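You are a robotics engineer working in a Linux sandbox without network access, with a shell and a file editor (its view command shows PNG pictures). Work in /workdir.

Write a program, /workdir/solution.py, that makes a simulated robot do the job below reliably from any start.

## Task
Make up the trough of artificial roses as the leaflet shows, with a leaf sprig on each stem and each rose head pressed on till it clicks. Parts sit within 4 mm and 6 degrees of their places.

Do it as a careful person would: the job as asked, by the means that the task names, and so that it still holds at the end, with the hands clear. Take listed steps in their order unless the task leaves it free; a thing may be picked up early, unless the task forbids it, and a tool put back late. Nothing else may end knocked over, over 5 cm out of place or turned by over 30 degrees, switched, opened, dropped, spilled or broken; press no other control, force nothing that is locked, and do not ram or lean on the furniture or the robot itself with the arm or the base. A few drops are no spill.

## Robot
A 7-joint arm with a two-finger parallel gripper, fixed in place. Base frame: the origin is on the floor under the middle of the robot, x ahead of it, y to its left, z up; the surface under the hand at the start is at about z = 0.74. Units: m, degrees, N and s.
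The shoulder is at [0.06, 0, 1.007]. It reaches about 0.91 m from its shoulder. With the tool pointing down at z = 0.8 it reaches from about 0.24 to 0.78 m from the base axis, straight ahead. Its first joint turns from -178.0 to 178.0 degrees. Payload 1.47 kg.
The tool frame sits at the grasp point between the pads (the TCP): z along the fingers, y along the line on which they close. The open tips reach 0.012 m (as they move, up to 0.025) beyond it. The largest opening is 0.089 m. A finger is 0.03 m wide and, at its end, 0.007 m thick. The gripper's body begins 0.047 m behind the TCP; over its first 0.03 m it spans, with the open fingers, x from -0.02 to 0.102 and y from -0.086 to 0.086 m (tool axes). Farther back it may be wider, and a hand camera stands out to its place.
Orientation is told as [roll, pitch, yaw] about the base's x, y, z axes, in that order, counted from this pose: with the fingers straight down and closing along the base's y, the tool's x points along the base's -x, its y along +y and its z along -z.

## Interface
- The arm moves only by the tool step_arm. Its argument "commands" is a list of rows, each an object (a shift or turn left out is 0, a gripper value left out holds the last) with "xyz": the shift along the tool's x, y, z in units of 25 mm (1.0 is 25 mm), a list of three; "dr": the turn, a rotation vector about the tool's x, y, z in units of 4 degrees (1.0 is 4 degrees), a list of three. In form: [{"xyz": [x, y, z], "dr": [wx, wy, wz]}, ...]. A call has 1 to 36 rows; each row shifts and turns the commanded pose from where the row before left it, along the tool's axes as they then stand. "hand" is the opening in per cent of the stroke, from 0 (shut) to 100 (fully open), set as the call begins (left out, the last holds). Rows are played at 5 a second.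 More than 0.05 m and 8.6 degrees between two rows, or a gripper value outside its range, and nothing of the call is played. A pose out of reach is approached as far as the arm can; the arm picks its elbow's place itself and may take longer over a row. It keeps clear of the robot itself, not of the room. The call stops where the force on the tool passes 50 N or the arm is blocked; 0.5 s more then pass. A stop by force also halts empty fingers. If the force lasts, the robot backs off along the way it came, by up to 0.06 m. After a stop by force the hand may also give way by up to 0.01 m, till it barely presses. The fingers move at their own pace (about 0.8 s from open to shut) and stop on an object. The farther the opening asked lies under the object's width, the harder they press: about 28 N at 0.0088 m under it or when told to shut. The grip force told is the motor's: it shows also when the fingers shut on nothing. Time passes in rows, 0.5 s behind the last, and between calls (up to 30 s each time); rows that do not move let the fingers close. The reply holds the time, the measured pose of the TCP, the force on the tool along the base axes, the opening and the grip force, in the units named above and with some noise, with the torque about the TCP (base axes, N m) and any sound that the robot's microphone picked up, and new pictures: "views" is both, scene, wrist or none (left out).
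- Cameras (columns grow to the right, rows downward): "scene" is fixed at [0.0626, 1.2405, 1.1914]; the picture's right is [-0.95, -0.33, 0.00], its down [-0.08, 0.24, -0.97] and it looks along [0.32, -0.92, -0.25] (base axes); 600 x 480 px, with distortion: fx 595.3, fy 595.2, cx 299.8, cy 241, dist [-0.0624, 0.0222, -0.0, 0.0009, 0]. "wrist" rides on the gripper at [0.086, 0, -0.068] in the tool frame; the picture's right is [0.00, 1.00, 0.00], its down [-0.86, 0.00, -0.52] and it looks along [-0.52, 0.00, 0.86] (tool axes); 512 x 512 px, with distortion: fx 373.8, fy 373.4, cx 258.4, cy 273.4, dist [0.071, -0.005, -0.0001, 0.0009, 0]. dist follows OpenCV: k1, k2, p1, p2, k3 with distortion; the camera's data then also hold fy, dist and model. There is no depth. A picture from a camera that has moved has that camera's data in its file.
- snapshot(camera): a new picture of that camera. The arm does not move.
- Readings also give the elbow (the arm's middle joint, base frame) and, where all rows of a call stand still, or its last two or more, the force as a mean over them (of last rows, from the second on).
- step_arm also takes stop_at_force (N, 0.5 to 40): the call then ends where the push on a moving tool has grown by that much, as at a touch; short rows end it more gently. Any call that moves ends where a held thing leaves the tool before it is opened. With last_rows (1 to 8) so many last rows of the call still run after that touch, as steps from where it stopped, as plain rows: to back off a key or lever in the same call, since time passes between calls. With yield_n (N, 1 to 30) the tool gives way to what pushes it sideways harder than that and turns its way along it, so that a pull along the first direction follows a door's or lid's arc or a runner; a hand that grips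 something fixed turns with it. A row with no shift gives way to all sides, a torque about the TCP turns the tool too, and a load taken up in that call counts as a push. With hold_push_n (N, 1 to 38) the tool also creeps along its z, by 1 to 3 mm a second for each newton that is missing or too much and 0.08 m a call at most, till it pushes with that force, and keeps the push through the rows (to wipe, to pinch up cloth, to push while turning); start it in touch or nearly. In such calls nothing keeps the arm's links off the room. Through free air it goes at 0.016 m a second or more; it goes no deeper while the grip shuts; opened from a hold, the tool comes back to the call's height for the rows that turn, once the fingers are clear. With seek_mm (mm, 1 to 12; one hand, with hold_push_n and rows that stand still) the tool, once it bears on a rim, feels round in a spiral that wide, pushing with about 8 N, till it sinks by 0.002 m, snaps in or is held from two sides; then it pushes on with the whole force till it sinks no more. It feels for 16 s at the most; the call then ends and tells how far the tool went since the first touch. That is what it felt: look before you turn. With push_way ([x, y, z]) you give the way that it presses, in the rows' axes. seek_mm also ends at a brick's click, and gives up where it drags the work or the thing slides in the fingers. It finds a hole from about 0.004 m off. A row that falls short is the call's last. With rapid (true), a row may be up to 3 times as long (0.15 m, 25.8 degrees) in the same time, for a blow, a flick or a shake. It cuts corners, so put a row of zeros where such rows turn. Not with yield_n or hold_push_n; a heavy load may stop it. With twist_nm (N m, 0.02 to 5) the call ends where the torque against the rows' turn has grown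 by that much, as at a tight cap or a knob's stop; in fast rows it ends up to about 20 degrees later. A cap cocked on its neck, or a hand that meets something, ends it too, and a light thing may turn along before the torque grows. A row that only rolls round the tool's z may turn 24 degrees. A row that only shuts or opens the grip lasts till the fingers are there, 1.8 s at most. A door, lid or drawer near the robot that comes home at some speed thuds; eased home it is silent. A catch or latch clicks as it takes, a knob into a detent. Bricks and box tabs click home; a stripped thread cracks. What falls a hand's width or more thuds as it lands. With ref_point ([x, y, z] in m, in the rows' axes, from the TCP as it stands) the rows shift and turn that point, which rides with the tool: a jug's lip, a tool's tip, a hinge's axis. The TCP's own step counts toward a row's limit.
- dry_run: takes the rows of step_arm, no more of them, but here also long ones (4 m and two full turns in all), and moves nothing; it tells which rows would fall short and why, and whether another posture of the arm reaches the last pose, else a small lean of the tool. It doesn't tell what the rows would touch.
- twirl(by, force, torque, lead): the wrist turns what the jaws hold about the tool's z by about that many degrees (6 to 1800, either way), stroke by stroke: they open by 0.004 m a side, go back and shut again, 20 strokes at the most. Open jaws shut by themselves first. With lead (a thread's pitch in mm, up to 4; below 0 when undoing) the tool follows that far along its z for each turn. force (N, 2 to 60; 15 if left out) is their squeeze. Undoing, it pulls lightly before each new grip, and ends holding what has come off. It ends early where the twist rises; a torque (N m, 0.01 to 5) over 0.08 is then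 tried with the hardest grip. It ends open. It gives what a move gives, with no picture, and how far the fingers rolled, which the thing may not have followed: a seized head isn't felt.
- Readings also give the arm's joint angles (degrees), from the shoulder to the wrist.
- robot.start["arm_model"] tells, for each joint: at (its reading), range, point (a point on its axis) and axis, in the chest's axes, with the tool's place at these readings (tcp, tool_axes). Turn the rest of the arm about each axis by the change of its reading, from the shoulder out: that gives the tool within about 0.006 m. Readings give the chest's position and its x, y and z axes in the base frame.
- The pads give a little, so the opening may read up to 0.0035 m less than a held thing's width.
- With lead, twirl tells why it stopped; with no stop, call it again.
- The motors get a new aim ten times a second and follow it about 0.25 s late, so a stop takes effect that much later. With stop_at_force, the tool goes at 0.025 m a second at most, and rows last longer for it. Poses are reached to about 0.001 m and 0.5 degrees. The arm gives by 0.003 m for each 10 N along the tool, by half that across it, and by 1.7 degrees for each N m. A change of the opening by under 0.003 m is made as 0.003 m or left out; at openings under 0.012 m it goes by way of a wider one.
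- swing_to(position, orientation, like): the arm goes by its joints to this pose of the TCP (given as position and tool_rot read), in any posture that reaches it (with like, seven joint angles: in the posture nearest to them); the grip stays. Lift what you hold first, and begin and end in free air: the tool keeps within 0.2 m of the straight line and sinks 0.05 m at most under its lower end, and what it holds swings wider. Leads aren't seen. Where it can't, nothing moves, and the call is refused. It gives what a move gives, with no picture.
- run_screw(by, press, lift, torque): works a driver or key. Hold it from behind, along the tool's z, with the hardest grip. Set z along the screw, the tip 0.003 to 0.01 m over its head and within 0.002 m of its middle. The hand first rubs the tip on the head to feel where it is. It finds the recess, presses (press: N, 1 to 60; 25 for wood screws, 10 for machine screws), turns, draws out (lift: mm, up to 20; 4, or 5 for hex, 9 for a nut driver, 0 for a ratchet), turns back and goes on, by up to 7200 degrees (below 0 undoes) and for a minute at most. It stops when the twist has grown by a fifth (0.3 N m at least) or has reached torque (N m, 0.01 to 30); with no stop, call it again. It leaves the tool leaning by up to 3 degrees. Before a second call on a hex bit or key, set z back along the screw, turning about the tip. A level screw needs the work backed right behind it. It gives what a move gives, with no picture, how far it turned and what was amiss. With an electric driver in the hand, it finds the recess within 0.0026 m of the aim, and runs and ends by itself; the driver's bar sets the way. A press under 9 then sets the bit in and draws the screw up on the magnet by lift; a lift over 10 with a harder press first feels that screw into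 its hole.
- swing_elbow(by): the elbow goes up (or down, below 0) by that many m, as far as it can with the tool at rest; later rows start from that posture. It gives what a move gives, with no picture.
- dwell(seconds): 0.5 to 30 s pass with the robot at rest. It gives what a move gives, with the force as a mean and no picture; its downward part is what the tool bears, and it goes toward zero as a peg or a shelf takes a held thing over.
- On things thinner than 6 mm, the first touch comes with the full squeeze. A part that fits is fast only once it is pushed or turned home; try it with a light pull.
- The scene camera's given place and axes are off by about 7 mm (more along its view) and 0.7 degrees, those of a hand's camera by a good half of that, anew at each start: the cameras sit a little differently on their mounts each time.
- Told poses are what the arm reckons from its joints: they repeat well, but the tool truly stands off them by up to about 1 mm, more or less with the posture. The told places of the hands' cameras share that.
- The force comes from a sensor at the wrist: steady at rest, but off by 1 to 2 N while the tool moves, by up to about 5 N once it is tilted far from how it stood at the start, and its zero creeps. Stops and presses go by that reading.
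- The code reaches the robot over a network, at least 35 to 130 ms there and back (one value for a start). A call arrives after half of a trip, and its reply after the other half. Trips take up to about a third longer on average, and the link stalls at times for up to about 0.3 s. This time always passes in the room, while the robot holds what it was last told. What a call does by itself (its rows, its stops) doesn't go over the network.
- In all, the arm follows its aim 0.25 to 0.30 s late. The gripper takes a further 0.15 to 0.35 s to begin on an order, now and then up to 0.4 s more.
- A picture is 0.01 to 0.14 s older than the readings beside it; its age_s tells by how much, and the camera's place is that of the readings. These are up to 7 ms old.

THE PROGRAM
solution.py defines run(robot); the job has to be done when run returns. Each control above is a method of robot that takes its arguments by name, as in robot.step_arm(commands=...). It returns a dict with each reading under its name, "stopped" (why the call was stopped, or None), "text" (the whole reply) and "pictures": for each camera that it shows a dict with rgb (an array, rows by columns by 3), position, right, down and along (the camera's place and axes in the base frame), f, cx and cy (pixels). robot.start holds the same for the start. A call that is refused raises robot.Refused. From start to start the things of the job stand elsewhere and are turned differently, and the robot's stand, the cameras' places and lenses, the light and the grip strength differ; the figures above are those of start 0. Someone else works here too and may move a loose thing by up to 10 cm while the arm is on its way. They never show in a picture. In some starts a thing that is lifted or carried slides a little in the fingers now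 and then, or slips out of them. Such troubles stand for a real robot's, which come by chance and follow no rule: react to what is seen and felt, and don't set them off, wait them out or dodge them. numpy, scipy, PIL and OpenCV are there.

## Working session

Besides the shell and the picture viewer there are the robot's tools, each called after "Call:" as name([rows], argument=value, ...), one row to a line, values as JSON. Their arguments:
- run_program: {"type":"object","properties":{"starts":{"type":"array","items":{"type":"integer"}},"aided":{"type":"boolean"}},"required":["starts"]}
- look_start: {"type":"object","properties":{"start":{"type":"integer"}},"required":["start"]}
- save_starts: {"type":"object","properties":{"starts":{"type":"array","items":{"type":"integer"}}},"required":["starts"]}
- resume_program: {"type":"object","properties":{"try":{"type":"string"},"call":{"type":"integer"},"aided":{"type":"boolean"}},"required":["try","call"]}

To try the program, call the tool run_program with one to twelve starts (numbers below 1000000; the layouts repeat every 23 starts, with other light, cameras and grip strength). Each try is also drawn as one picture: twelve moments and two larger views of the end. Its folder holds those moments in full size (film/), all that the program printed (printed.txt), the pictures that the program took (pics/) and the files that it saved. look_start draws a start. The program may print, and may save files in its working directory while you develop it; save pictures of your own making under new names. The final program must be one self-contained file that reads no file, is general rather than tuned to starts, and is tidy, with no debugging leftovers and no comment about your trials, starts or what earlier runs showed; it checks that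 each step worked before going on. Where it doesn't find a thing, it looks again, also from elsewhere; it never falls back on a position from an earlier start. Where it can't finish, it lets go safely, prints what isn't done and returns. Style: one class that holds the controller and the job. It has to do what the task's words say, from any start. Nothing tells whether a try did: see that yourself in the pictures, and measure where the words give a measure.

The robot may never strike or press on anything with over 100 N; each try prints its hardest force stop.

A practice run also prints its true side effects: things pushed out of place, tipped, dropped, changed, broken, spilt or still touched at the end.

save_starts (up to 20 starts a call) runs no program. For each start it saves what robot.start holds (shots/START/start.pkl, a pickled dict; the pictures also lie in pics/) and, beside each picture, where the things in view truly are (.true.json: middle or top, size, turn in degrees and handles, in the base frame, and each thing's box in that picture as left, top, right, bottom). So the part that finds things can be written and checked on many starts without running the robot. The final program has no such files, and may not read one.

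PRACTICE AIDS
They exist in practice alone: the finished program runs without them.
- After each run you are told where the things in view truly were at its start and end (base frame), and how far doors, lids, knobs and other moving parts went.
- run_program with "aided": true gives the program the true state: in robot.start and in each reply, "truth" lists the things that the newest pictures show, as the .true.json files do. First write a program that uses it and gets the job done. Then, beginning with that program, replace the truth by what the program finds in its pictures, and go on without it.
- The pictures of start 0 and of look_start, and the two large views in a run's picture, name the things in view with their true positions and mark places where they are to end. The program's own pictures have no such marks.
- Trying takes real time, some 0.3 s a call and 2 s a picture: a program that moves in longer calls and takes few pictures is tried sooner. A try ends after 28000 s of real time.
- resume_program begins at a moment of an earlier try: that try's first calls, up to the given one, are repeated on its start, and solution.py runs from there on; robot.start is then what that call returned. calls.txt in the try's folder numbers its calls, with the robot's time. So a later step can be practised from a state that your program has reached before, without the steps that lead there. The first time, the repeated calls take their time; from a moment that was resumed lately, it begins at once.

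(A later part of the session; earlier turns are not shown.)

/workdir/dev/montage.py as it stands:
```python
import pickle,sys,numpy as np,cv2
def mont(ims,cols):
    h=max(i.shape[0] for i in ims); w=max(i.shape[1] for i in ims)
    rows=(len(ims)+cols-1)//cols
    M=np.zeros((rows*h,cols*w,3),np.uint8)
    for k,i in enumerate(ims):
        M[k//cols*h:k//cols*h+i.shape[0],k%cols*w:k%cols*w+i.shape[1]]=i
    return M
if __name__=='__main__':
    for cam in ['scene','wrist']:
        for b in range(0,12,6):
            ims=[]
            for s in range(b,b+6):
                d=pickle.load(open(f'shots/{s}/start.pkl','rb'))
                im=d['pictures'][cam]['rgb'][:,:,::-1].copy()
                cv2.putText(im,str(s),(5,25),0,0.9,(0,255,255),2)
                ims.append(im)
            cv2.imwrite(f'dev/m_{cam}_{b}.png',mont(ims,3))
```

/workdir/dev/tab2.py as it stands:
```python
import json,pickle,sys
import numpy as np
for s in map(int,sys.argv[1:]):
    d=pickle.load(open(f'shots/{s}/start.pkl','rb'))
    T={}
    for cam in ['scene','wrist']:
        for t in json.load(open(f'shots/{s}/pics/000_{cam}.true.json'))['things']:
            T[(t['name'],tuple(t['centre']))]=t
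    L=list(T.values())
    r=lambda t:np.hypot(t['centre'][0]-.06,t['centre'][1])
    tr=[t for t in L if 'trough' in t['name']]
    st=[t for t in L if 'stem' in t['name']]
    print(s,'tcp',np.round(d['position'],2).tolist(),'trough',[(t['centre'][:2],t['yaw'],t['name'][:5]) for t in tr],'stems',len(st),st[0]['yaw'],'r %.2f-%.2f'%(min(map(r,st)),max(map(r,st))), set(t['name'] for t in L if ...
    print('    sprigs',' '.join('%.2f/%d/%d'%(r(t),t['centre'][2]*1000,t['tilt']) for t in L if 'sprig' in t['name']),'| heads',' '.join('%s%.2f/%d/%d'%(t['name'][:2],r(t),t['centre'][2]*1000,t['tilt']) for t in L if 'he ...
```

View /workdir/dev/a.png

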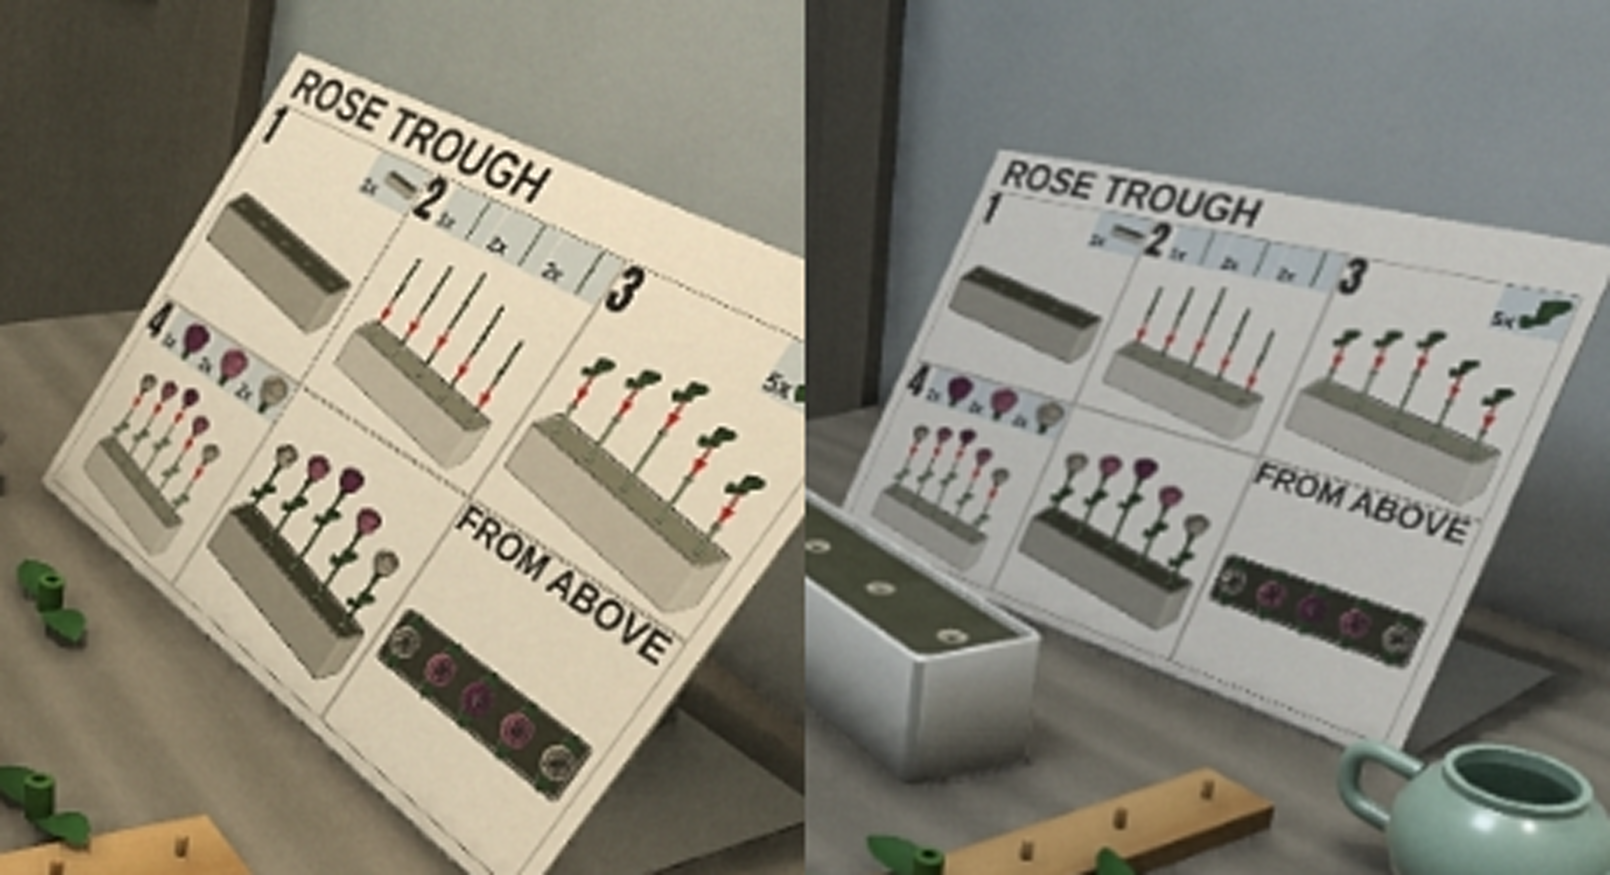

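```bash
cd /workdir; cat > dev/base.py <<'E'
import numpy as np, cv2, pickle, os, sys, time
from scipy.spatial.transform import Rotation as Rot
R0=np.diag([-1.,1,-1])
def unit(v):
    v=np.asarray(v,float); return v/np.linalg.norm(v)
def rot_of(rpy): return Rot.from_euler('xyz',rpy,degrees=True).as_matrix()@R0
def rpy_of(R): return Rot.from_matrix(R@R0.T).as_euler('xyz',degrees=True)
def frame(z,x):
    z=unit(z); x=np.asarray(x,float); x=unit(x-z*(x@z)); return np.column_stack([x,np.cross(z,x),z])
CAM_P=np.array([0.086,0,-0.068]); CAM_R=np.column_stack([[0,1,0],[-0.8557,0,-0.5176],[-0.5176,0,0.8557]])
class B:
    def __init__(s,robot):
        s.r=robot; s.last=robot.start; s.upd(robot.start)
    def upd(s,r):
        s.last=r; s.p=np.array(r['position']); s.R=rot_of(r['tool_rot']); return r
    def rows(s,p,R,step=0.04,ang=8):
        d=np.asarray(p)-s.p; rv=Rot.from_matrix(s.R.T@R).as_rotvec()
        n=max(1,int(np.ceil(max(np.linalg.norm(d)/step,np.degrees(np.linalg.norm(rv))/ang))))
        rows=[]
        for k in range(n):
            Rk=s.R@Rot.from_rotvec(rv*k/n).as_matrix()
            rows.append({'xyz':(Rk.T@d/n/0.025).tolist(),'dr':(np.degrees(rv)/n/4).tolist()})
        return rows
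    def move(s,p,R=None,step=0.04,ang=8,**kw):
        R=s.R if R is None else R
        rows=s.rows(p,R,step,ang)
        for i in range(0,len(rows),36):
            r=s.upd(s.r.step_arm(commands=rows[i:i+36],**kw))
            if r['stopped']: print('stopped',r['stopped']); break
        print('move err',np.round((s.p-p)*1000,1),round(np.degrees(Rot.from_matrix(s.R.T@R).magnitude()),2),r['joint angles'],r['wrist_force'])
        return r
    def swing(s,p,R,**kw):
        r=s.upd(s.r.swing_to(position=list(map(float,p)),orientation=rpy_of(R).tolist(),**kw))
        print('swing err',np.round((s.p-p)*1000,1),r['joint angles'],r['stopped'],r['clock'])
        return r
    def campose(s,eye,target,up=(0,0,1)):
        a=unit(np.asarray(target)-eye); right=unit(np.cross(a,up)); down=np.cross(a,right)
        R=np.column_stack([right,down,a])@CAM_R.T
        R=Rot.from_matrix(R).as_matrix()
        return np.asarray(eye)-R@CAM_P,R
    def snap(s,cam='wrist'):
        return s.r.snapshot(camera=cam)
    def hand(s,h,n=1):
        return s.upd(s.r.step_arm(commands=[{'xyz':[0,0,0]}]*n,hand=h))
E
cat > solution.py <<'E'
import sys,os
sys.path.insert(0,'/workdir/dev')
def run(robot):
    print(os.getcwd(), os.listdir('.'), sys.version)
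    print([a for a in dir(robot) if not a.startswith('_')])
    from base import B,np,frame,rot_of
    b=B(robot)
    print(robot.start.keys())
    b.move([0.45,0.0,1.1],rot_of([0,0,0]))
    r=b.snap(); print(r.keys()); print(r['text'])
    b.move([0.5,0.1,1.1],rot_of([0,-25,0]))
    r=b.snap()
    print(robot.dry_run(commands=[{'xyz':[0,0,20]}]))
    b.move([0.6,0.1,1.05],rot_of([0,-25,0]))
    r=b.snap()
    r=b.snap('scene')
E
```

```text
(no output)
```

Call:
run_program(starts=[0], aided=true)

```text
start 0: the program ran to its end; ended at 6 s after 8 calls; force stops 0; side effects: none; picture: runs/004_start0/film.png
truly, at the start (base frame, m): white flower trough middle [0.558, 0.047, 0.777], turned -88.0 degrees; short stem middle [0.479, 0.288, 0.814], turned -87.0 degrees; leaf sprig middle [0.473, -0.054, 0.75], turned -87.0 degrees; medium stem middle [0.54, 0.291, 0.826], turned -87.0 degrees; leaf sprig middle [0.383, -0.044, 0.75], turned -45.0 degrees; long stem middle [0.66, 0.298, 0.839], turned -87.0 degrees; leaf sprig middle [0.361, -0.127, 0.75], turned 16.0 degrees; medium stem middle [0.599, 0.294, 0.826], turned -87.0 degrees; leaf sprig middle [0.395, -0.253, 0.75], turned -142.0 degrees; short stem middle [0.418, 0.285, 0.813], turned -87.0 degrees; white rose head middle [0.379, 0.088, 0.762], turned 45.0 degrees; pink rose head middle [0.344, 0.17, 0.762], turned -109.0 degrees; purple rose head middle [0.699, 0.395, 0.762], turned -5.0 degrees; pink rose head middle [0.473, 0.166, 0.762], turned -176.0 degrees; white rose head middle [0.335, 0.394, 0.762], turned 80.0 degrees; leaf peg board middle [0.484, -0.193, 0.752], turned -85.0 degrees
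truly, at the end (base frame, m): white flower trough middle [0.558, 0.047, 0.777], turned -88.0 degrees; short stem middle [0.479, 0.288, 0.814], turned -87.0 degrees; leaf sprig middle [0.473, -0.054, 0.75], turned -87.0 degrees; medium stem middle [0.54, 0.291, 0.826], turned -87.0 degrees; leaf sprig middle [0.383, -0.044, 0.75], turned -45.0 degrees; long stem middle [0.66, 0.298, 0.839], turned -87.0 degrees; leaf sprig middle [0.361, -0.127, 0.75], turned 16.0 degrees; medium stem middle [0.599, 0.294, 0.826], turned -87.0 degrees; leaf sprig middle [0.395, -0.253, 0.75], turned -142.0 degrees; short stem middle [0.418, 0.285, 0.813], turned -87.0 degrees; leaf sprig middle [0.662, 0.028, 0.75], turned 151.0 degrees; white rose head middle [0.379, 0.088, 0.762], turned 45.0 degrees; pink rose head middle [0.344, 0.17, 0.762], turned -109.0 degrees; purple rose head middle [0.699, 0.395, 0.762], turned -5.0 degrees; pink rose head middle [0.473, 0.166, 0.762], turned -176.0 degrees; white rose head middle [0.335, 0.394, 0.762], turned 80.0 degrees
0.3, 0.3]
{'stopped': None, 'text': 'every row is in reach', 'every row is in reach': '', 'truth': [{'name': 'white flower trough', 'centre': [0.558, 0.047, 0.777], 'size': [0.335, 0.08, 0.074], 'yaw': -88.0, 'tilt': 0, 'foot_top_z': [0.74, 0.814]}, {'name': 'short stem', 'centre': [0.479, 0.288, 0.814], 'size': [0.011, 0.011, 0.135], 'yaw': -87.0, 'tilt': 2, 'foot_top_z': [0.746, 0.881]}, {'name': 'leaf sprig', 'centre': [0.473, -0.054, 0.75], 'size': [0.086, 0.024, 0.02], 'yaw': -87.0, 'tilt': 0, 'foot_top_z': [0.74, 0.76]}, {'name': 'medium stem', 'centre': [0.54, 0.291, 0.826], 'size': [0.011, 0.011, 0.16], 'yaw': -87.0, 'tilt': 2, 'foot_top_z': [0.746, 0.906]}, {'name': 'leaf sprig', 'centre': [0.383, -0.044, 0.75],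 'size': [0.086, 0.024, 0.02], 'yaw': -45.0, 'tilt': 0, 'foot_top_z': [0.74, 0.76]}, {'name': 'long stem', 'centre': [0.66, 0.298, 0.839], 'size': [0.011, 0.011, 0.185], 'yaw': -87.0, 'tilt': 2, 'foot_top_z': [0.746, 0.931]}, {'name': 'leaf sprig', 'centre': [0.361, -0.127, 0.75], 'size': [0.086, 0.024, 0.02], 'yaw': 16.0, 'tilt': 0, 'foot_top_z': [0.74, 0.76]}, {'name': 'medium stem', 'centre': [0.599, 0.294, 0.826], 'size': [0.011, 0.011, 0.16], 'yaw': -87.0, 'tilt': 2, 'foot_top_z': [0.746, 0.906]}, {'name': 'leaf sprig', 'centre': [0.395, -0.253, 0.75], 'size': [0.086, 0.024, 0.02], 'yaw': -142.0, 'tilt': 0, 'foot_top_z': [0.74, 0.76]}, {'name': 'short stem', 'centre': [0.418, 0.285, 0.813], 'size': [0.011, 0.011, 0.135], 'yaw': -87.0, 'tilt': 0, 'foot_top_z': [0.746, 0.881]}, {'name': 'leaf sprig', 'centre': [0.662, 0.028, 0.75], 'size': [0.086, 0.024, 0.02], 'yaw': 151.0, 'tilt': 0, 'foot_top_z': [0.74, 0.76]}, {'name': 'white rose head', 'centre': [0.379, 0.088, 0.762], 'size': [0.043, 0.043, 0.044], 'yaw': 45.0, 'tilt': 0, 'foot_top_z': [0.74, 0.784]}, {'name': 'pink rose head', 'centre': [0.344, 0.17, 0.762], 'size': [0.043, 0.043, 0.044], 'yaw': -109.0, 'tilt': 0, 'foot_top_z': [0.74, 0.784]}, {'name': 'purple rose head', 'centre': [0.699, 0.395, 0.762], 'size': [0.043, 0.043, 0.044], 'yaw': -5.0, 'tilt': 0, 'foot_top_z': [0.74, 0.784]}, {'name': 'pink rose head', 'centre': [0.473, 0.166, 0.762], 'size': [0.043, 0.043, 0.044], 'yaw': -176.0, 'tilt': 0, 'foot_top_z': [0.74, 0.784]}, {'name': 'white rose head', 'centre': [0.335, 0.394, 0.762], 'size': [0.043, 0.043, 0.044], 'yaw': 80.0, 'tilt': 0, 'foot_top_z': [0.74, 0.784]}], 'pictures': {}}
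move err [0.3 0.8 1.3] 0.1 [-70.6, -19.9, 75.2, 115.7, 22.4, 45.8, 175.6] [0.5, 0.1, 0.4]
```

```bash
cd /workdir; ls runs/004_start0 runs/004_start0/pics; cut -c1-400 runs/004_start0/printed.txt; cat runs/004_start0/calls.txt | cut -c1-300
```

```text
runs/004_start0:
calls.txt
film
film.png
pics
printed.txt
solution.py

runs/004_start0/pics:
000_scene.json
000_scene.png
000_wrist.json
000_wrist.png
002_wrist.json
002_wrist.png
004_wrist.json
004_wrist.png
008_wrist.json
008_wrist.png
009_scene.json
009_scene.png
/workdir/runs/004_start0 ['.link', 'solution.py', 'printed.txt', 'pics'] 3.13.15 (main, Aug  5 2026, 12:25:43) [GCC 15.3.0]
['Refused', 'start']
dict_keys(['stopped', 'text', 'clock', 'position', 'tool_rot', 'wrist_force', 'wrist_torque', 'grip_width', 'gripper_force', 'joint angles', 'elbow', 'chest position', 'chest axes', 'truth', 'pictures', 'arm_model'])
move err [ 0.2 -0.4  0.4] 0.22 [-28.7, -18.5, 23.6, 112.1, 7.2, 85.1, 173.2] [0.0, -0.2, -0.2]
dict_keys(['stopped', 'text', 'taken', 'truth', 'pictures'])
taken
move err [-0.7 -0.4  0. ] 0.34 [-35.5, -33.2, 39.9, 126.2, 23.1, 56.3, 175.3] [0.3, 0.3, 0.3]
{'stopped': None, 'text': 'every row is in reach', 'every row is in reach': '', 'truth': [{'name': 'white flower trough', 'centre': [0.558, 0.047, 0.777], 'size': [0.335, 0.08, 0.074], 'yaw': -88.0, 'tilt': 0, 'foot_top_z': [0.74, 0.814]}, {'name': 'short stem', 'centre': [0.479, 0.288, 0.814], 'size': [0.011, 0.011, 0.135], 'yaw': -87.0, 'tilt': 2, 'foot_top_z': [0.746, 0.881]}, {'name': 'leaf sp
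move err [0.3 0.8 1.3] 0.1 [-70.6, -19.9, 75.2, 115.7, 22.4, 45.8, 175.6] [0.5, 0.1, 0.4]
1 2.2 s step_arm
2 2.2 s snapshot
3 3.8 s step_arm
4 3.9 s snapshot
5 4.0 s dry_run
6 5.2 s step_arm
7 5.3 s snapshot
8 5.6 s snapshot
```

```bash
cd /workdir; cat > dev/mm.py <<'E'
import sys,cv2,glob
from montage import mont
# usage: mm.py cols scale files...
cols=int(sys.argv[1]); sc=float(sys.argv[2])
ims=[]
for f in sys.argv[3:]:
    im=cv2.resize(cv2.imread(f),None,fx=sc,fy=sc,interpolation=cv2.INTER_CUBIC if sc>1 else cv2.INTER_AREA)
    cv2.putText(im,f.split('/')[-1][:-4],(3,14),0,0.5,(0,255,255),1)
    ims.append(im)
cv2.imwrite('/workdir/dev/a.png',mont(ims,cols))
E
python3 dev/mm.py 3 1 runs/004_start0/pics/00[248]_wrist.png
```

```text
(no output)
```

View /workdir/dev/a.png

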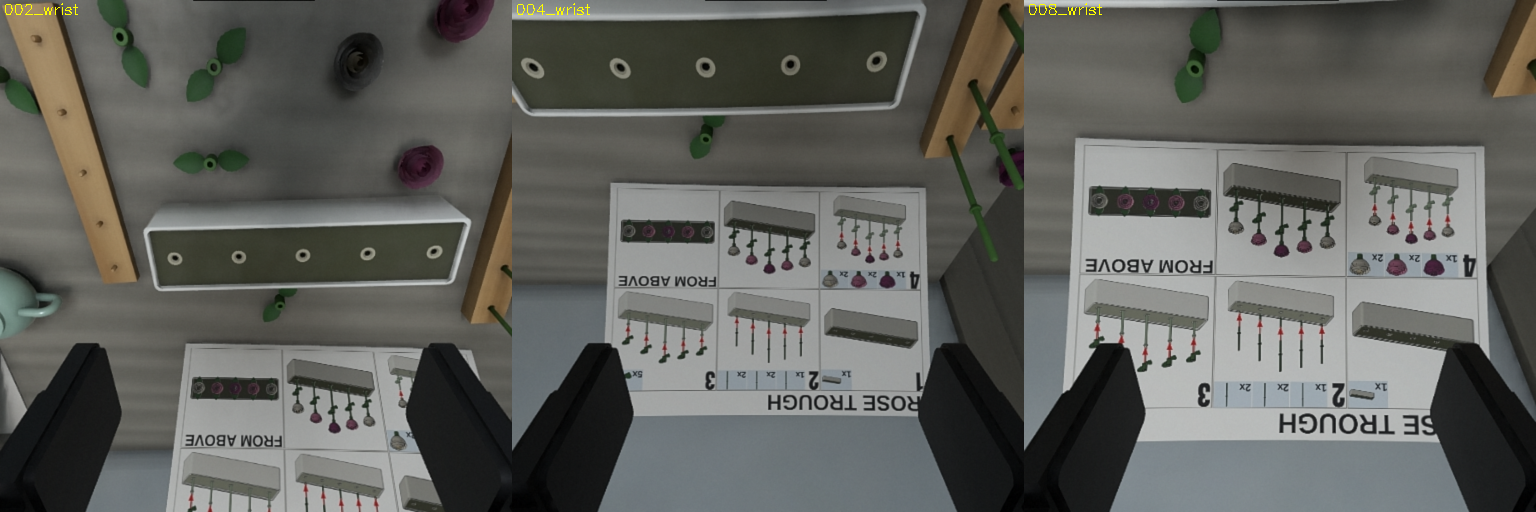

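```bash
cd /workdir; cat > dev/cam.py <<'E'
import json,numpy as np,cv2
class Cam:
    def __init__(s,d):
        s.p=np.array(d['position'],float); s.R=np.column_stack([d['right'],d['down'],d['along']]).astype(float)
        s.K=np.array([[d['f'],0,d['cx']],[0,d.get('fy',d['f']),d['cy']],[0,0,1.]]); s.d=np.array(d['dist'],float)
    def ray(s,uv):
        n=cv2.undistortPoints(np.asarray(uv,float).reshape(-1,1,2),s.K,s.d).reshape(-1,2)
        v=np.c_[n,np.ones(len(n))]@s.R.T
        return (v/np.linalg.norm(v,axis=1)[:,None]).reshape(np.shape(uv)[:-1]+(3,))
    def px(s,P):
        Q=(np.asarray(P,float).reshape(-1,3)-s.p)@s.R
        return cv2.projectPoints(Q,np.zeros(3),np.zeros(3),s.K,s.d)[0].reshape(np.shape(P)[:-1]+(2,))
    def at_z(s,uv,z):
        v=s.ray(uv); return s.p+v*((z-s.p[2])/v[...,2:3])
def load(f):
    c=Cam(json.load(open(f.replace('.png','.json')))); c.im=cv2.imread(f); return c
def tri(obs):
    A=np.zeros((3,3));b=np.zeros(3)
    for c,uv in obs:
        v=c.ray(uv); M=np.eye(3)-np.outer(v,v); A+=M;b+=M@c.p
    return np.linalg.solve(A,b)
E
cd dev; python3 -c "
from cam import *
a,b,c=[load('../runs/004_start0/pics/00%d_wrist.png'%i) for i in (2,4,8)]
print(tri([(a,(186,344)),(b,(611-512,183)),(c,(1076-1024,138))]))
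print(tri([(b,(926-512,188)),(c,(1484-1024,147))]))
print(tri([(b,(730-512,289)),(c,(1216-1024,279))]),tri([(b,(717-512,289)),(c,(1216-1024,279))]))
print(tri([(a,(235,388)),(b,(669-512,232)),(c,(1150-1024,202))]))
print(tri([(b,(768-512,409)),(c,(1280-1024,433))]))
for p,q in [((175,258),(532,68)),((239,257),(620,68)),((303,255),(705,67)),((368,254),(790,65)),((434,252),(876,61))]: print(tri([(a,p),(b,(q[0]-512,q[1]))]))
"
```

```text
[ 0.74077113 -0.10684098  0.74769409]
[0.75522349 0.31384014 0.74157676]
[0.66016546 0.06657638 0.96495765] [0.86856352 0.02283411 0.83330143]
[ 0.77228055 -0.03193565  0.80357274]
[0.89197204 0.09892379 0.99961998]
[ 0.56190553 -0.0911979   0.81086505]
[ 0.56038539 -0.02139617  0.81014481]
[0.55731429 0.0481973  0.81141151]
[0.55513137 0.11747065 0.81253044]
[0.55353703 0.18673098 0.81106685]
```

```bash
cd /workdir; cat > solution.py <<'E'
import sys,os
sys.path.insert(0,'/workdir/dev')
def run(robot):
    from base import B,np,frame,rot_of,unit
    b=B(robot)
    b.move([0.5,0.0,1.1],rot_of([0,0,0]))
    n=np.array([-0.866,-0.03,0.5]); u=np.array([0.5,0,0.866])
    for tgt in ([0.775,-0.03,0.81],[0.78,0.1,0.81],[0.84,0.1,0.915],[0.835,-0.03,0.915]):
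        tgt=np.array(tgt); p,R=b.campose(tgt+n*0.16+u*0.03,tgt+u*0.03,up=(0,0,-1))
        b.move(p,R); b.snap()
    b.move([0.5,0.0,1.05],rot_of([0,0,0]))
    # sprig close-ups
    b.move([0.473,-0.054,0.85],rot_of([0,0,0])); b.snap()
    b.move([0.465,-0.054,0.80],rot_of([0,0,0])); b.snap()
    b.move([0.42,-0.054,0.87],rot_of([0,0,0]));
    b.move([0.43,-0.054,0.85],rot_of([0,25,0])); b.snap()
    b.move([0.43,-0.054,0.95],rot_of([0,0,0])); 
    # heads
    b.move([0.39,0.088,0.85],rot_of([0,0,0])); b.snap()
    b.move([0.43,0.088,0.85],rot_of([0,25,0])); b.snap()
    b.move([0.43,0.088,0.95],rot_of([0,0,0]));
    # trough socket
    b.move([0.557,0.048,0.87],rot_of([0,0,0])); b.snap()
    b.move([0.61,0.048,0.88],rot_of([0,0,0])); b.snap()
    b.move([0.5,0.1,1.0],rot_of([0,0,0]));
    # stems from the side
    b.move([0.5,0.18,0.98],rot_of([0,-20,90])); b.snap()
    b.move([0.48,0.22,0.93],rot_of([0,-30,90])); b.snap()
    b.snap('scene')
E
```

```text
(no output)
```

Call:
run_program(starts=[0])

```text
start 0: the program ran to its end; ended at 34 s after 33 calls; force stops 0; side effects: none; picture: runs/005_start0/film.png
truly, at the start (base frame, m): white flower trough middle [0.558, 0.047, 0.777], turned -88.0 degrees; short stem middle [0.479, 0.288, 0.814], turned -87.0 degrees; leaf sprig middle [0.473, -0.054, 0.75], turned -87.0 degrees; medium stem middle [0.54, 0.291, 0.826], turned -87.0 degrees; leaf sprig middle [0.383, -0.044, 0.75], turned -45.0 degrees; long stem middle [0.66, 0.298, 0.839], turned -87.0 degrees; leaf sprig middle [0.361, -0.127, 0.75], turned 16.0 degrees; medium stem middle [0.599, 0.294, 0.826], turned -87.0 degrees; leaf sprig middle [0.395, -0.253, 0.75], turned -142.0 degrees; short stem middle [0.418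, 0.285, 0.813], turned -87.0 degrees; white rose head middle [0.379, 0.088, 0.762], turned 45.0 degrees; pink rose head middle [0.344, 0.17, 0.762], turned -109.0 degrees; purple rose head middle [0.699, 0.395, 0.762], turned -5.0 degrees; pink rose head middle [0.473, 0.166, 0.762], turned -176.0 degrees; white rose head middle [0.335, 0.394, 0.762], turned 80.0 degrees; leaf peg board middle [0.484, -0.193, 0.752], turned -85.0 degrees
truly, at the end (base frame, m): white flower trough middle [0.558, 0.047, 0.777], turned -88.0 degrees; short stem middle [0.479, 0.288, 0.814], turned -87.0 degrees; leaf sprig middle [0.473, -0.054, 0.75], turned -87.0 degrees; medium stem middle [0.54, 0.291, 0.826], turned -87.0 degrees; leaf sprig middle [0.383, -0.044, 0.75], turned -45.0 degrees; long stem middle [0.66, 0.298, 0.839], turned -87.0 degrees; leaf sprig middle [0.361, -0.127, 0.75], turned 16.0 degrees; medium stem middle [0.599, 0.294, 0.826], turned -87.0 degrees; leaf sprig middle [0.395, -0.253, 0.75], turned -142.0 degrees; short stem middle [0.418, 0.285, 0.813], turned -87.0 degrees; white rose head middle [0.379, 0.088, 0.762], turned 45.0 degrees; pink rose head middle [0.344, 0.17, 0.762], turned -109.0 degrees; purple rose head middle [0.699, 0.395, 0.762], turned -5.0 degrees; pink rose head middle [0.473, 0.166, 0.762], turned -176.0 degrees; white rose head middle [0.335, 0.394, 0.762], turned 80.0 degrees; stem stand middle [0.537, 0.292, 0.754], turned -87.0 degrees
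move err [-0.3 -0.   0.2] 0.0 [-40.0, -9.1, 36.3, 102.9, 5.4, 84.5, 175.4] [-0.1, 0.2, 0.2]
move err [-0.  -0.9 -0. ] 0.24 [-146.6, -41.5, 134.7, 92.9, 53.0, 34.8, 142.4] [0.4, 0.3, 0.1]
move err [-0.3 -0.  -0. ] 0.46 [-132.8, -45.8, 130.8, 90.2, 49.3, 34.1, 158.2] [0.2, 0.0, 0.4]
move err [-0.3  0.7 -0.9] 0.1 [-145.2, -51.8, 128.8, 60.0, 44.0, 54.9, 167.9] [0.3, 0.4, 0.2]
move err [ 1.1  0.4 -0. ] 0.34 [-155.2, -48.4, 130.9, 64.5, 47.4, 54.4, 154.2] [0.5, 0.6, 0.3]
move err [ 0.2 -1.2  1.6] 0.24 [-75.6, -21.3, 64.4, 110.5, 19.3, 79.8, 163.8] [0.0, 0.0, -0.2]
move err [ 0.2 -0.3 -0.3] 0.35 [-100.6, -11.8, 92.6, 137.1, 17.5, 43.9, 159.0] [0.0, 0.0, 0.0]
move err [ 0.1  0.9 -0.5] 0.35 [-115.5, -18.7, 109.9, 140.2, 29.9, 36.8, 150.5] [0.1, 0.0, -0.1]
move err [-0.9 -0.2 -0.2] 0.3 [-73.3, -26.4, 64.0, 145.5, 30.8, 51.2, 147.9] [0.0, 0.0, -0.2]
move err [ 0.2 -0.2  0.5] 0.22 [-122.6, -27.4, 110.8, 121.7, 19.9, 75.1, 155.0] [-0.2, -0.3, -0.5]
move err [-0.4  1.  -0.4] 0.36 [-71.5, -33.4, 56.0, 136.3, 29.6, 66.7, 147.0] [0.2, 0.2, -0.5]
move err [-0.5  0.1  0.5] 0.41 [-56.6, -39.8, 71.4, 148.9, 46.4, 56.8, 159.5] [0.1, 0.1, -0.2]
move err [0.4 0.7 0.7] 0.4 [-101.8, -36.6, 104.1, 119.3, 34.5, 82.4, 162.6] [-0.3, -0.1, -0.6]
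move err [-0.2 -0.2 -0.2] 0.35 [-64.5, -46.4, 64.4, 133.4, 42.3, 75.5, 157.9] [-0.1, 0.1, -0.1]
move err [-0.3 -0.6  0.1] 0.51 [-107.1, -41.3, 101.7, 115.2, 46.0, 64.2, 154.1] [0.2, 0.0, -0.3]
move err [-0.7  1.  -0.8] 0.17 [-118.3, -45.8, 107.7, 102.2, 47.3, 68.8, 154.9] [0.2, 0.0, 0.0]
move err [ 0.8 -1.5  0.4] 0.3 [-79.2, -36.8, 74.7, 114.5, 36.1, 78.8, 164.0] [0.4, -0.1, -0.2]
move err [-0.8  0.7  0. ] 0.1 [-59.5, -9.8, 70.3, 120.2, 32.5, 63.2, 85.9] [0.2, 0.0, 0.1]
move err [-0.6 -0.6  0.5] 0.26 [-55.1, -4.8, 70.8, 129.4, 44.1, 52.4, 78.0] [-0.1, 0.2, -0.1]
```

```bash
cd /workdir; ls runs/005_start0/pics/*.png; python3 - <<'E'
import glob,cv2,sys
sys.path.insert(0,'dev')
from montage import mont
f=sorted(glob.glob('runs/005_start0/pics/*wrist.png'))[1:]
ims=[cv2.resize(cv2.imread(x)[::-1,::-1][130:],None,fx=1.7,fy=1.7,interpolation=cv2.INTER_CUBIC) for x in f[:4]]
cv2.imwrite('dev/a.png',mont(ims,2))
cv2.imwrite('dev/b.png',mont([cv2.imread(x) for x in f[4:]],3))
E
```

```text
runs/005_start0/pics/000_scene.png
runs/005_start0/pics/000_wrist.png
runs/005_start0/pics/004_wrist.png
runs/005_start0/pics/006_wrist.png
runs/005_start0/pics/008_wrist.png
runs/005_start0/pics/010_wrist.png
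runs/005_start0/pics/014_wrist.png
runs/005_start0/pics/016_wrist.png
runs/005_start0/pics/020_wrist.png
runs/005_start0/pics/023_wrist.png
runs/005_start0/pics/026_wrist.png
runs/005_start0/pics/029_wrist.png
runs/005_start0/pics/031_wrist.png
runs/005_start0/pics/035_wrist.png
runs/005_start0/pics/037_wrist.png
runs/005_start0/pics/038_scene.png
```

View /workdir/dev/a.png

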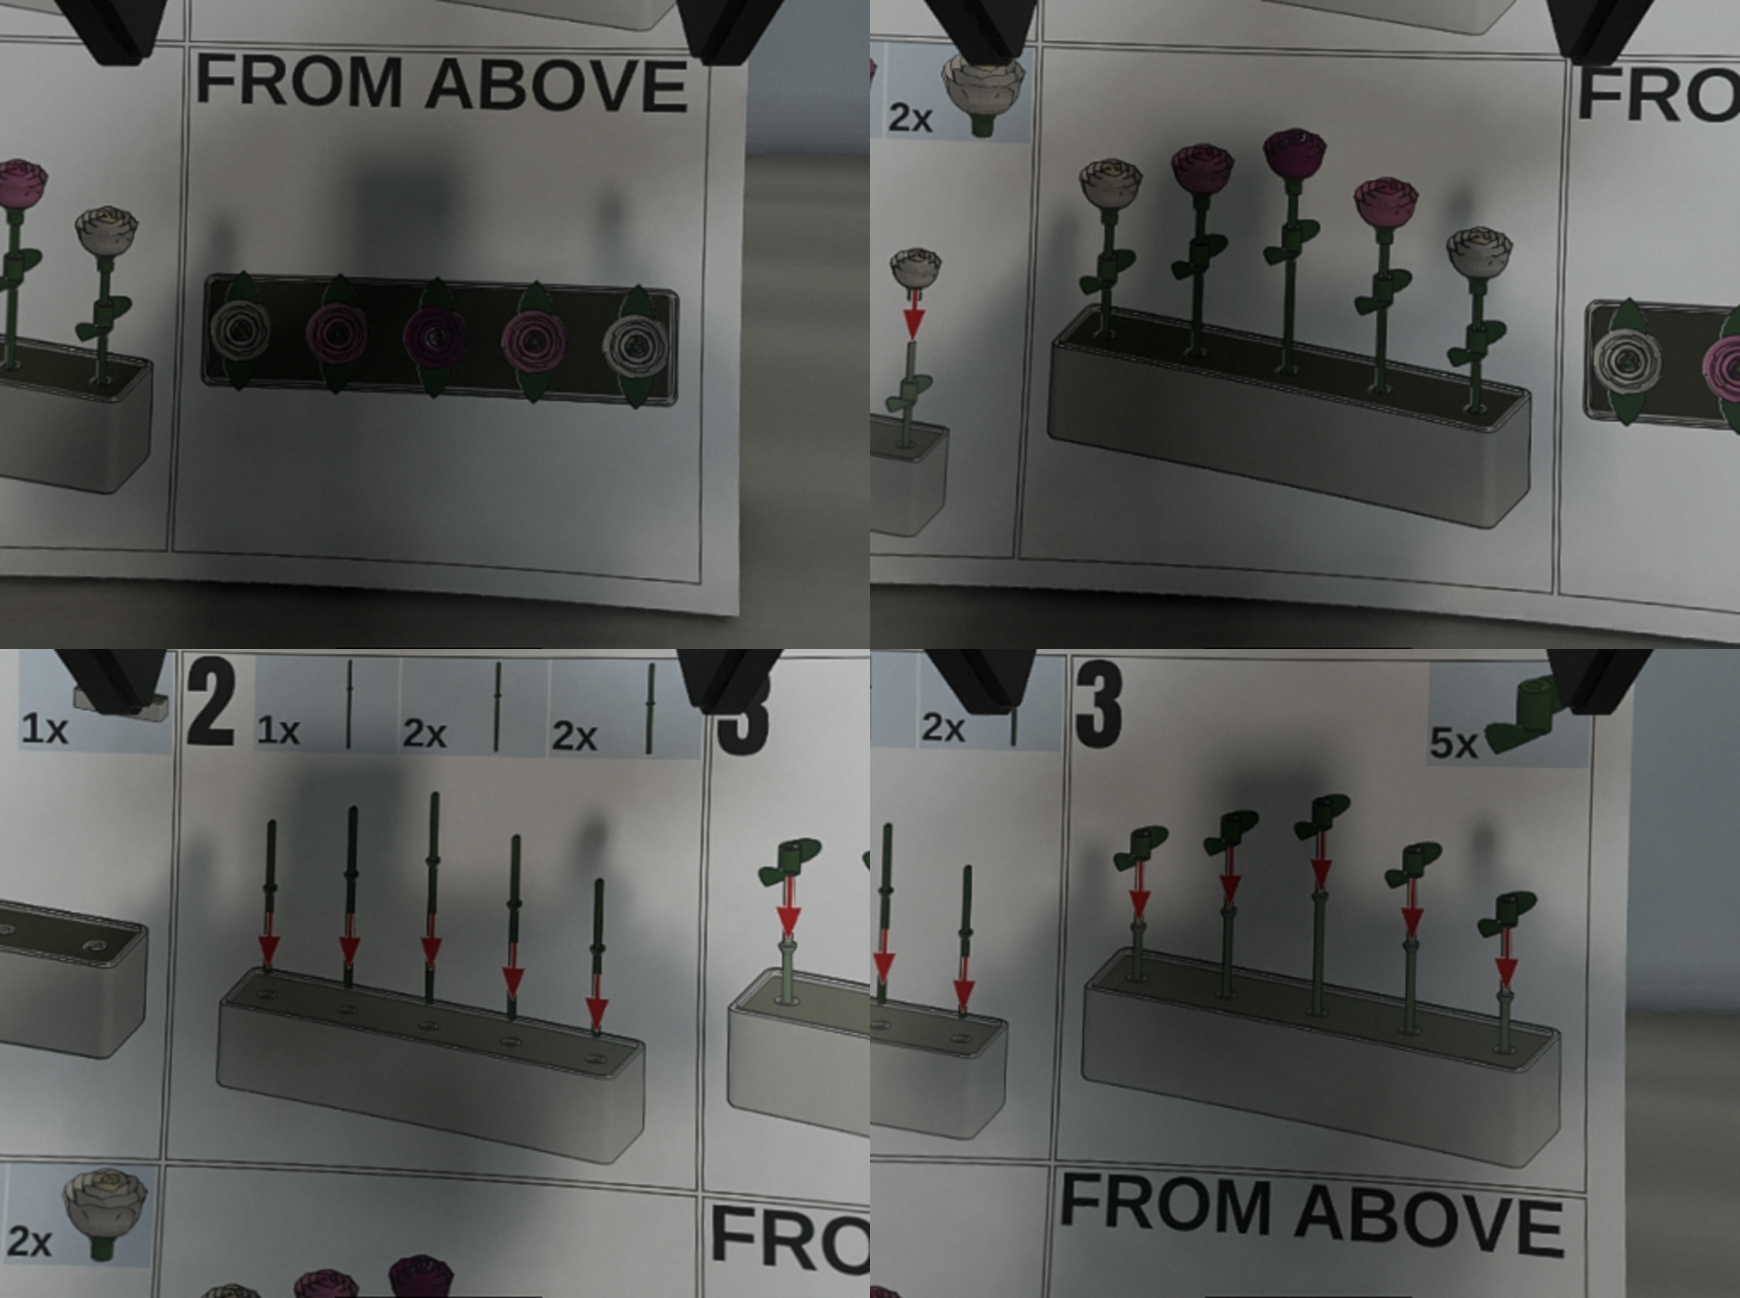

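View /workdir/dev/b.png

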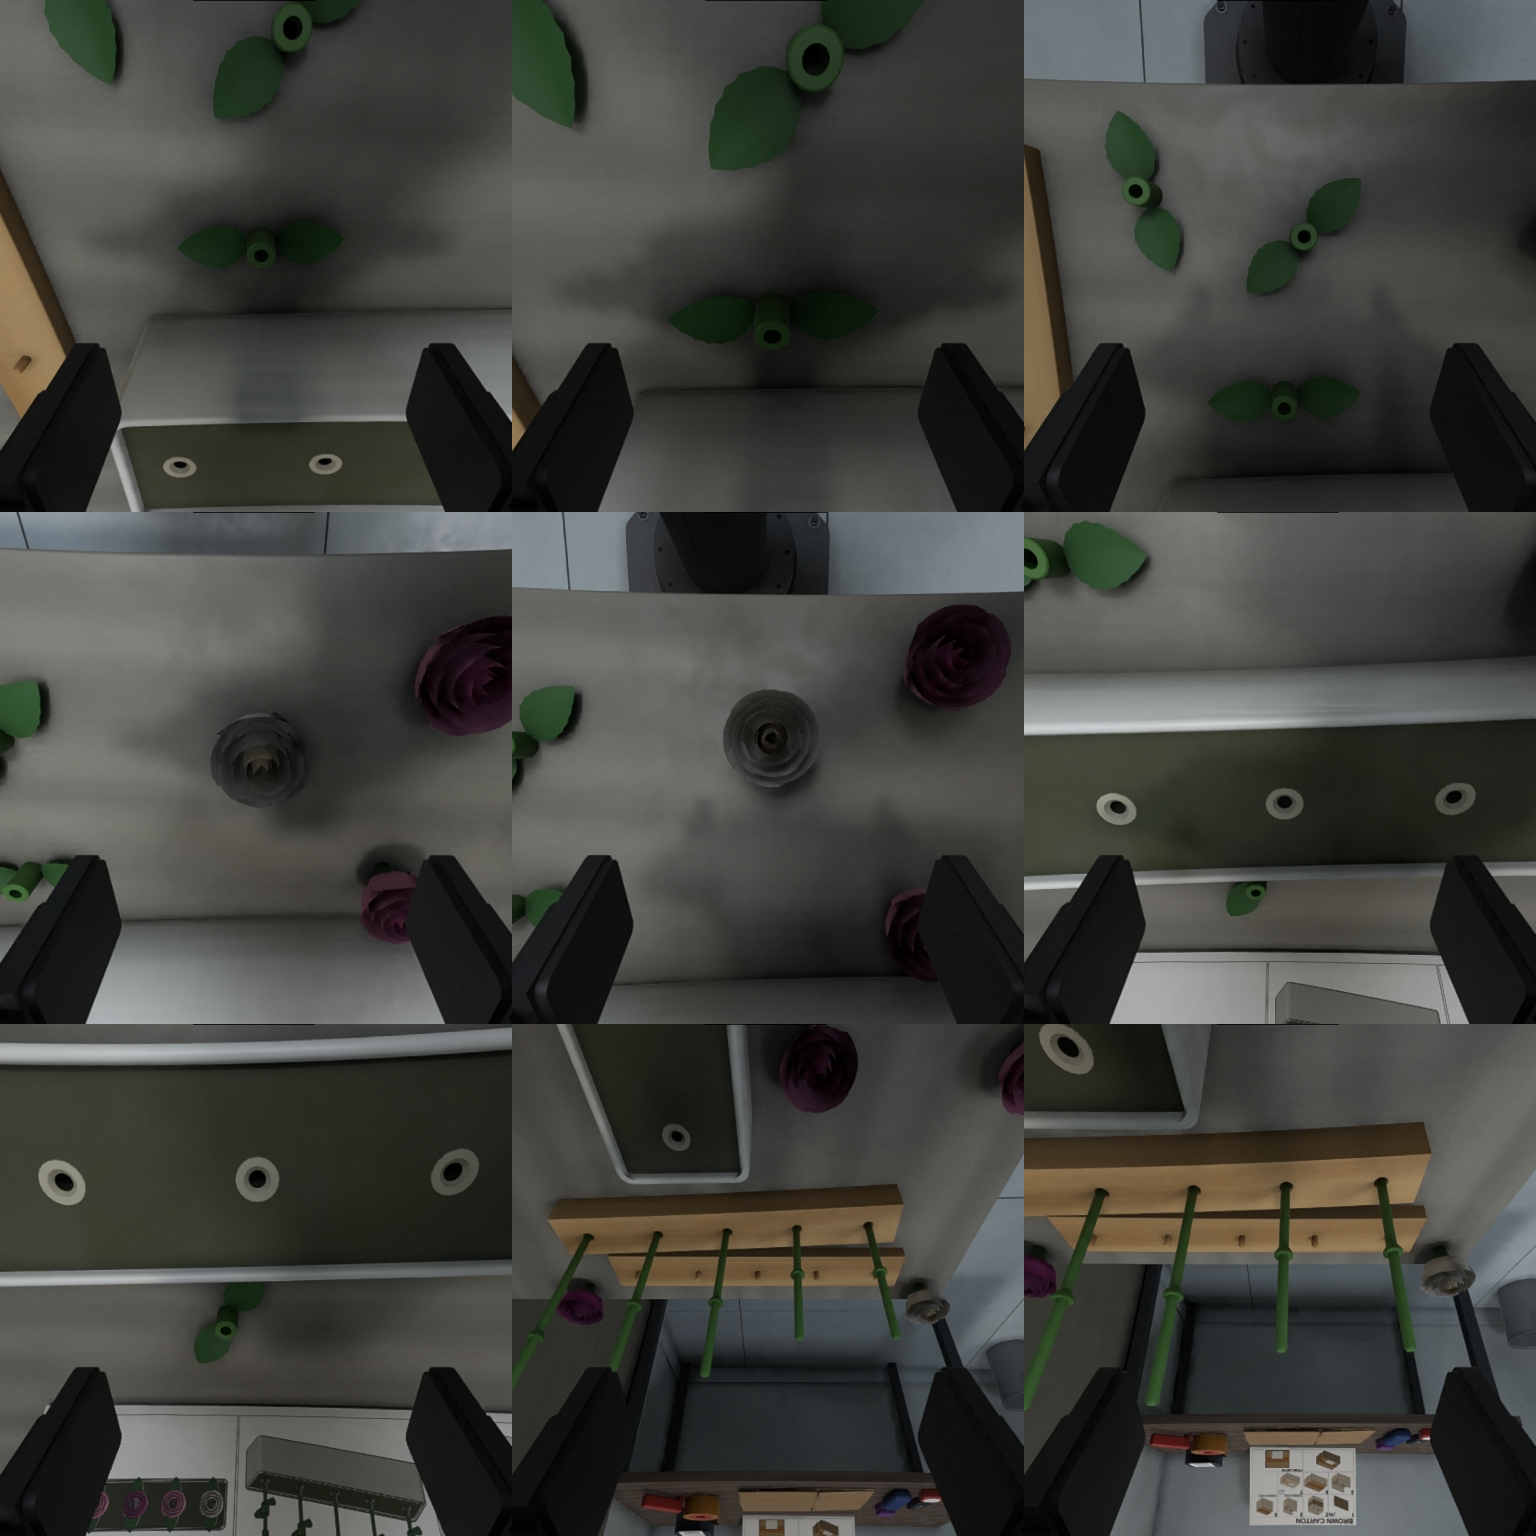

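```bash
cd /workdir
cat >> dev/base.py <<'E'
def truth(r,name,near=None):
    L=[t for t in r['truth'] if name in t['name']]
    if near is not None: L.sort(key=lambda t:np.linalg.norm(np.array(t['centre'][:2])-np.array(near[:2])))
    return L[0] if L else None
def show(r,tag=''):
    t=[l for l in r['text'].split('\n') if not any(l.startswith(k) for k in('clock','position','tool_rot','wrist_','grip','joint','elbow','chest'))]
    print(tag,r['clock'],r['position'],r['tool_rot'],'F',r['wrist_force'],'T',r['wrist_torque'],'w',r['grip_width'],r['gripper_force'],r['stopped'],t)
E
cat > solution.py <<'E'
import sys,os
sys.path.insert(0,'/workdir/dev')
def run(robot):
    from base import B,np,frame,rot_of,unit,truth,show
    b=B(robot)
    b.move([0.5,0.0,1.1],rot_of([0,0,90]))
    R=rot_of([0,0,90])
    b.move([0.66,0.298,1.0],R,hand=40); r=b.snap()
    b.move([0.66,0.298,0.95],R); r=b.snap()
    t=truth(r,'long'); print(t)
    b.move([0.661,0.298,0.911],R); b.snap()
    show(b.hand(0),'shut'); r=b.snap(); print(truth(r,'long'))
    for k in range(3):
        show(b.move(b.p+[0,0,0.012],R,step=0.005),'lift')
    b.move(b.p+[0,0,0.06],R); r=b.snap(); t=truth(r,'long'); print(t)
    off=np.array(t['centre'])-b.p; print('off',off)
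    b.move([0.558-off[0],0.047-off[1],b.p[2]],R)
    b.move([0.558-off[0],0.047-off[1],0.82+0.165],R); b.snap(); b.snap('scene')
    for k in range(16):
        r=b.move(b.p+[0,0,-0.005],R,stop_at_force=15); show(r,'ins')
        if r['stopped']: break
    r=b.snap(); print(truth(r,'long'),truth(r,'trough'))
    show(b.hand(40))
    b.move(b.p+[0,0,0.06],R); r=b.snap(); print(truth(r,'long'))
E
```

```text
(no output)
```

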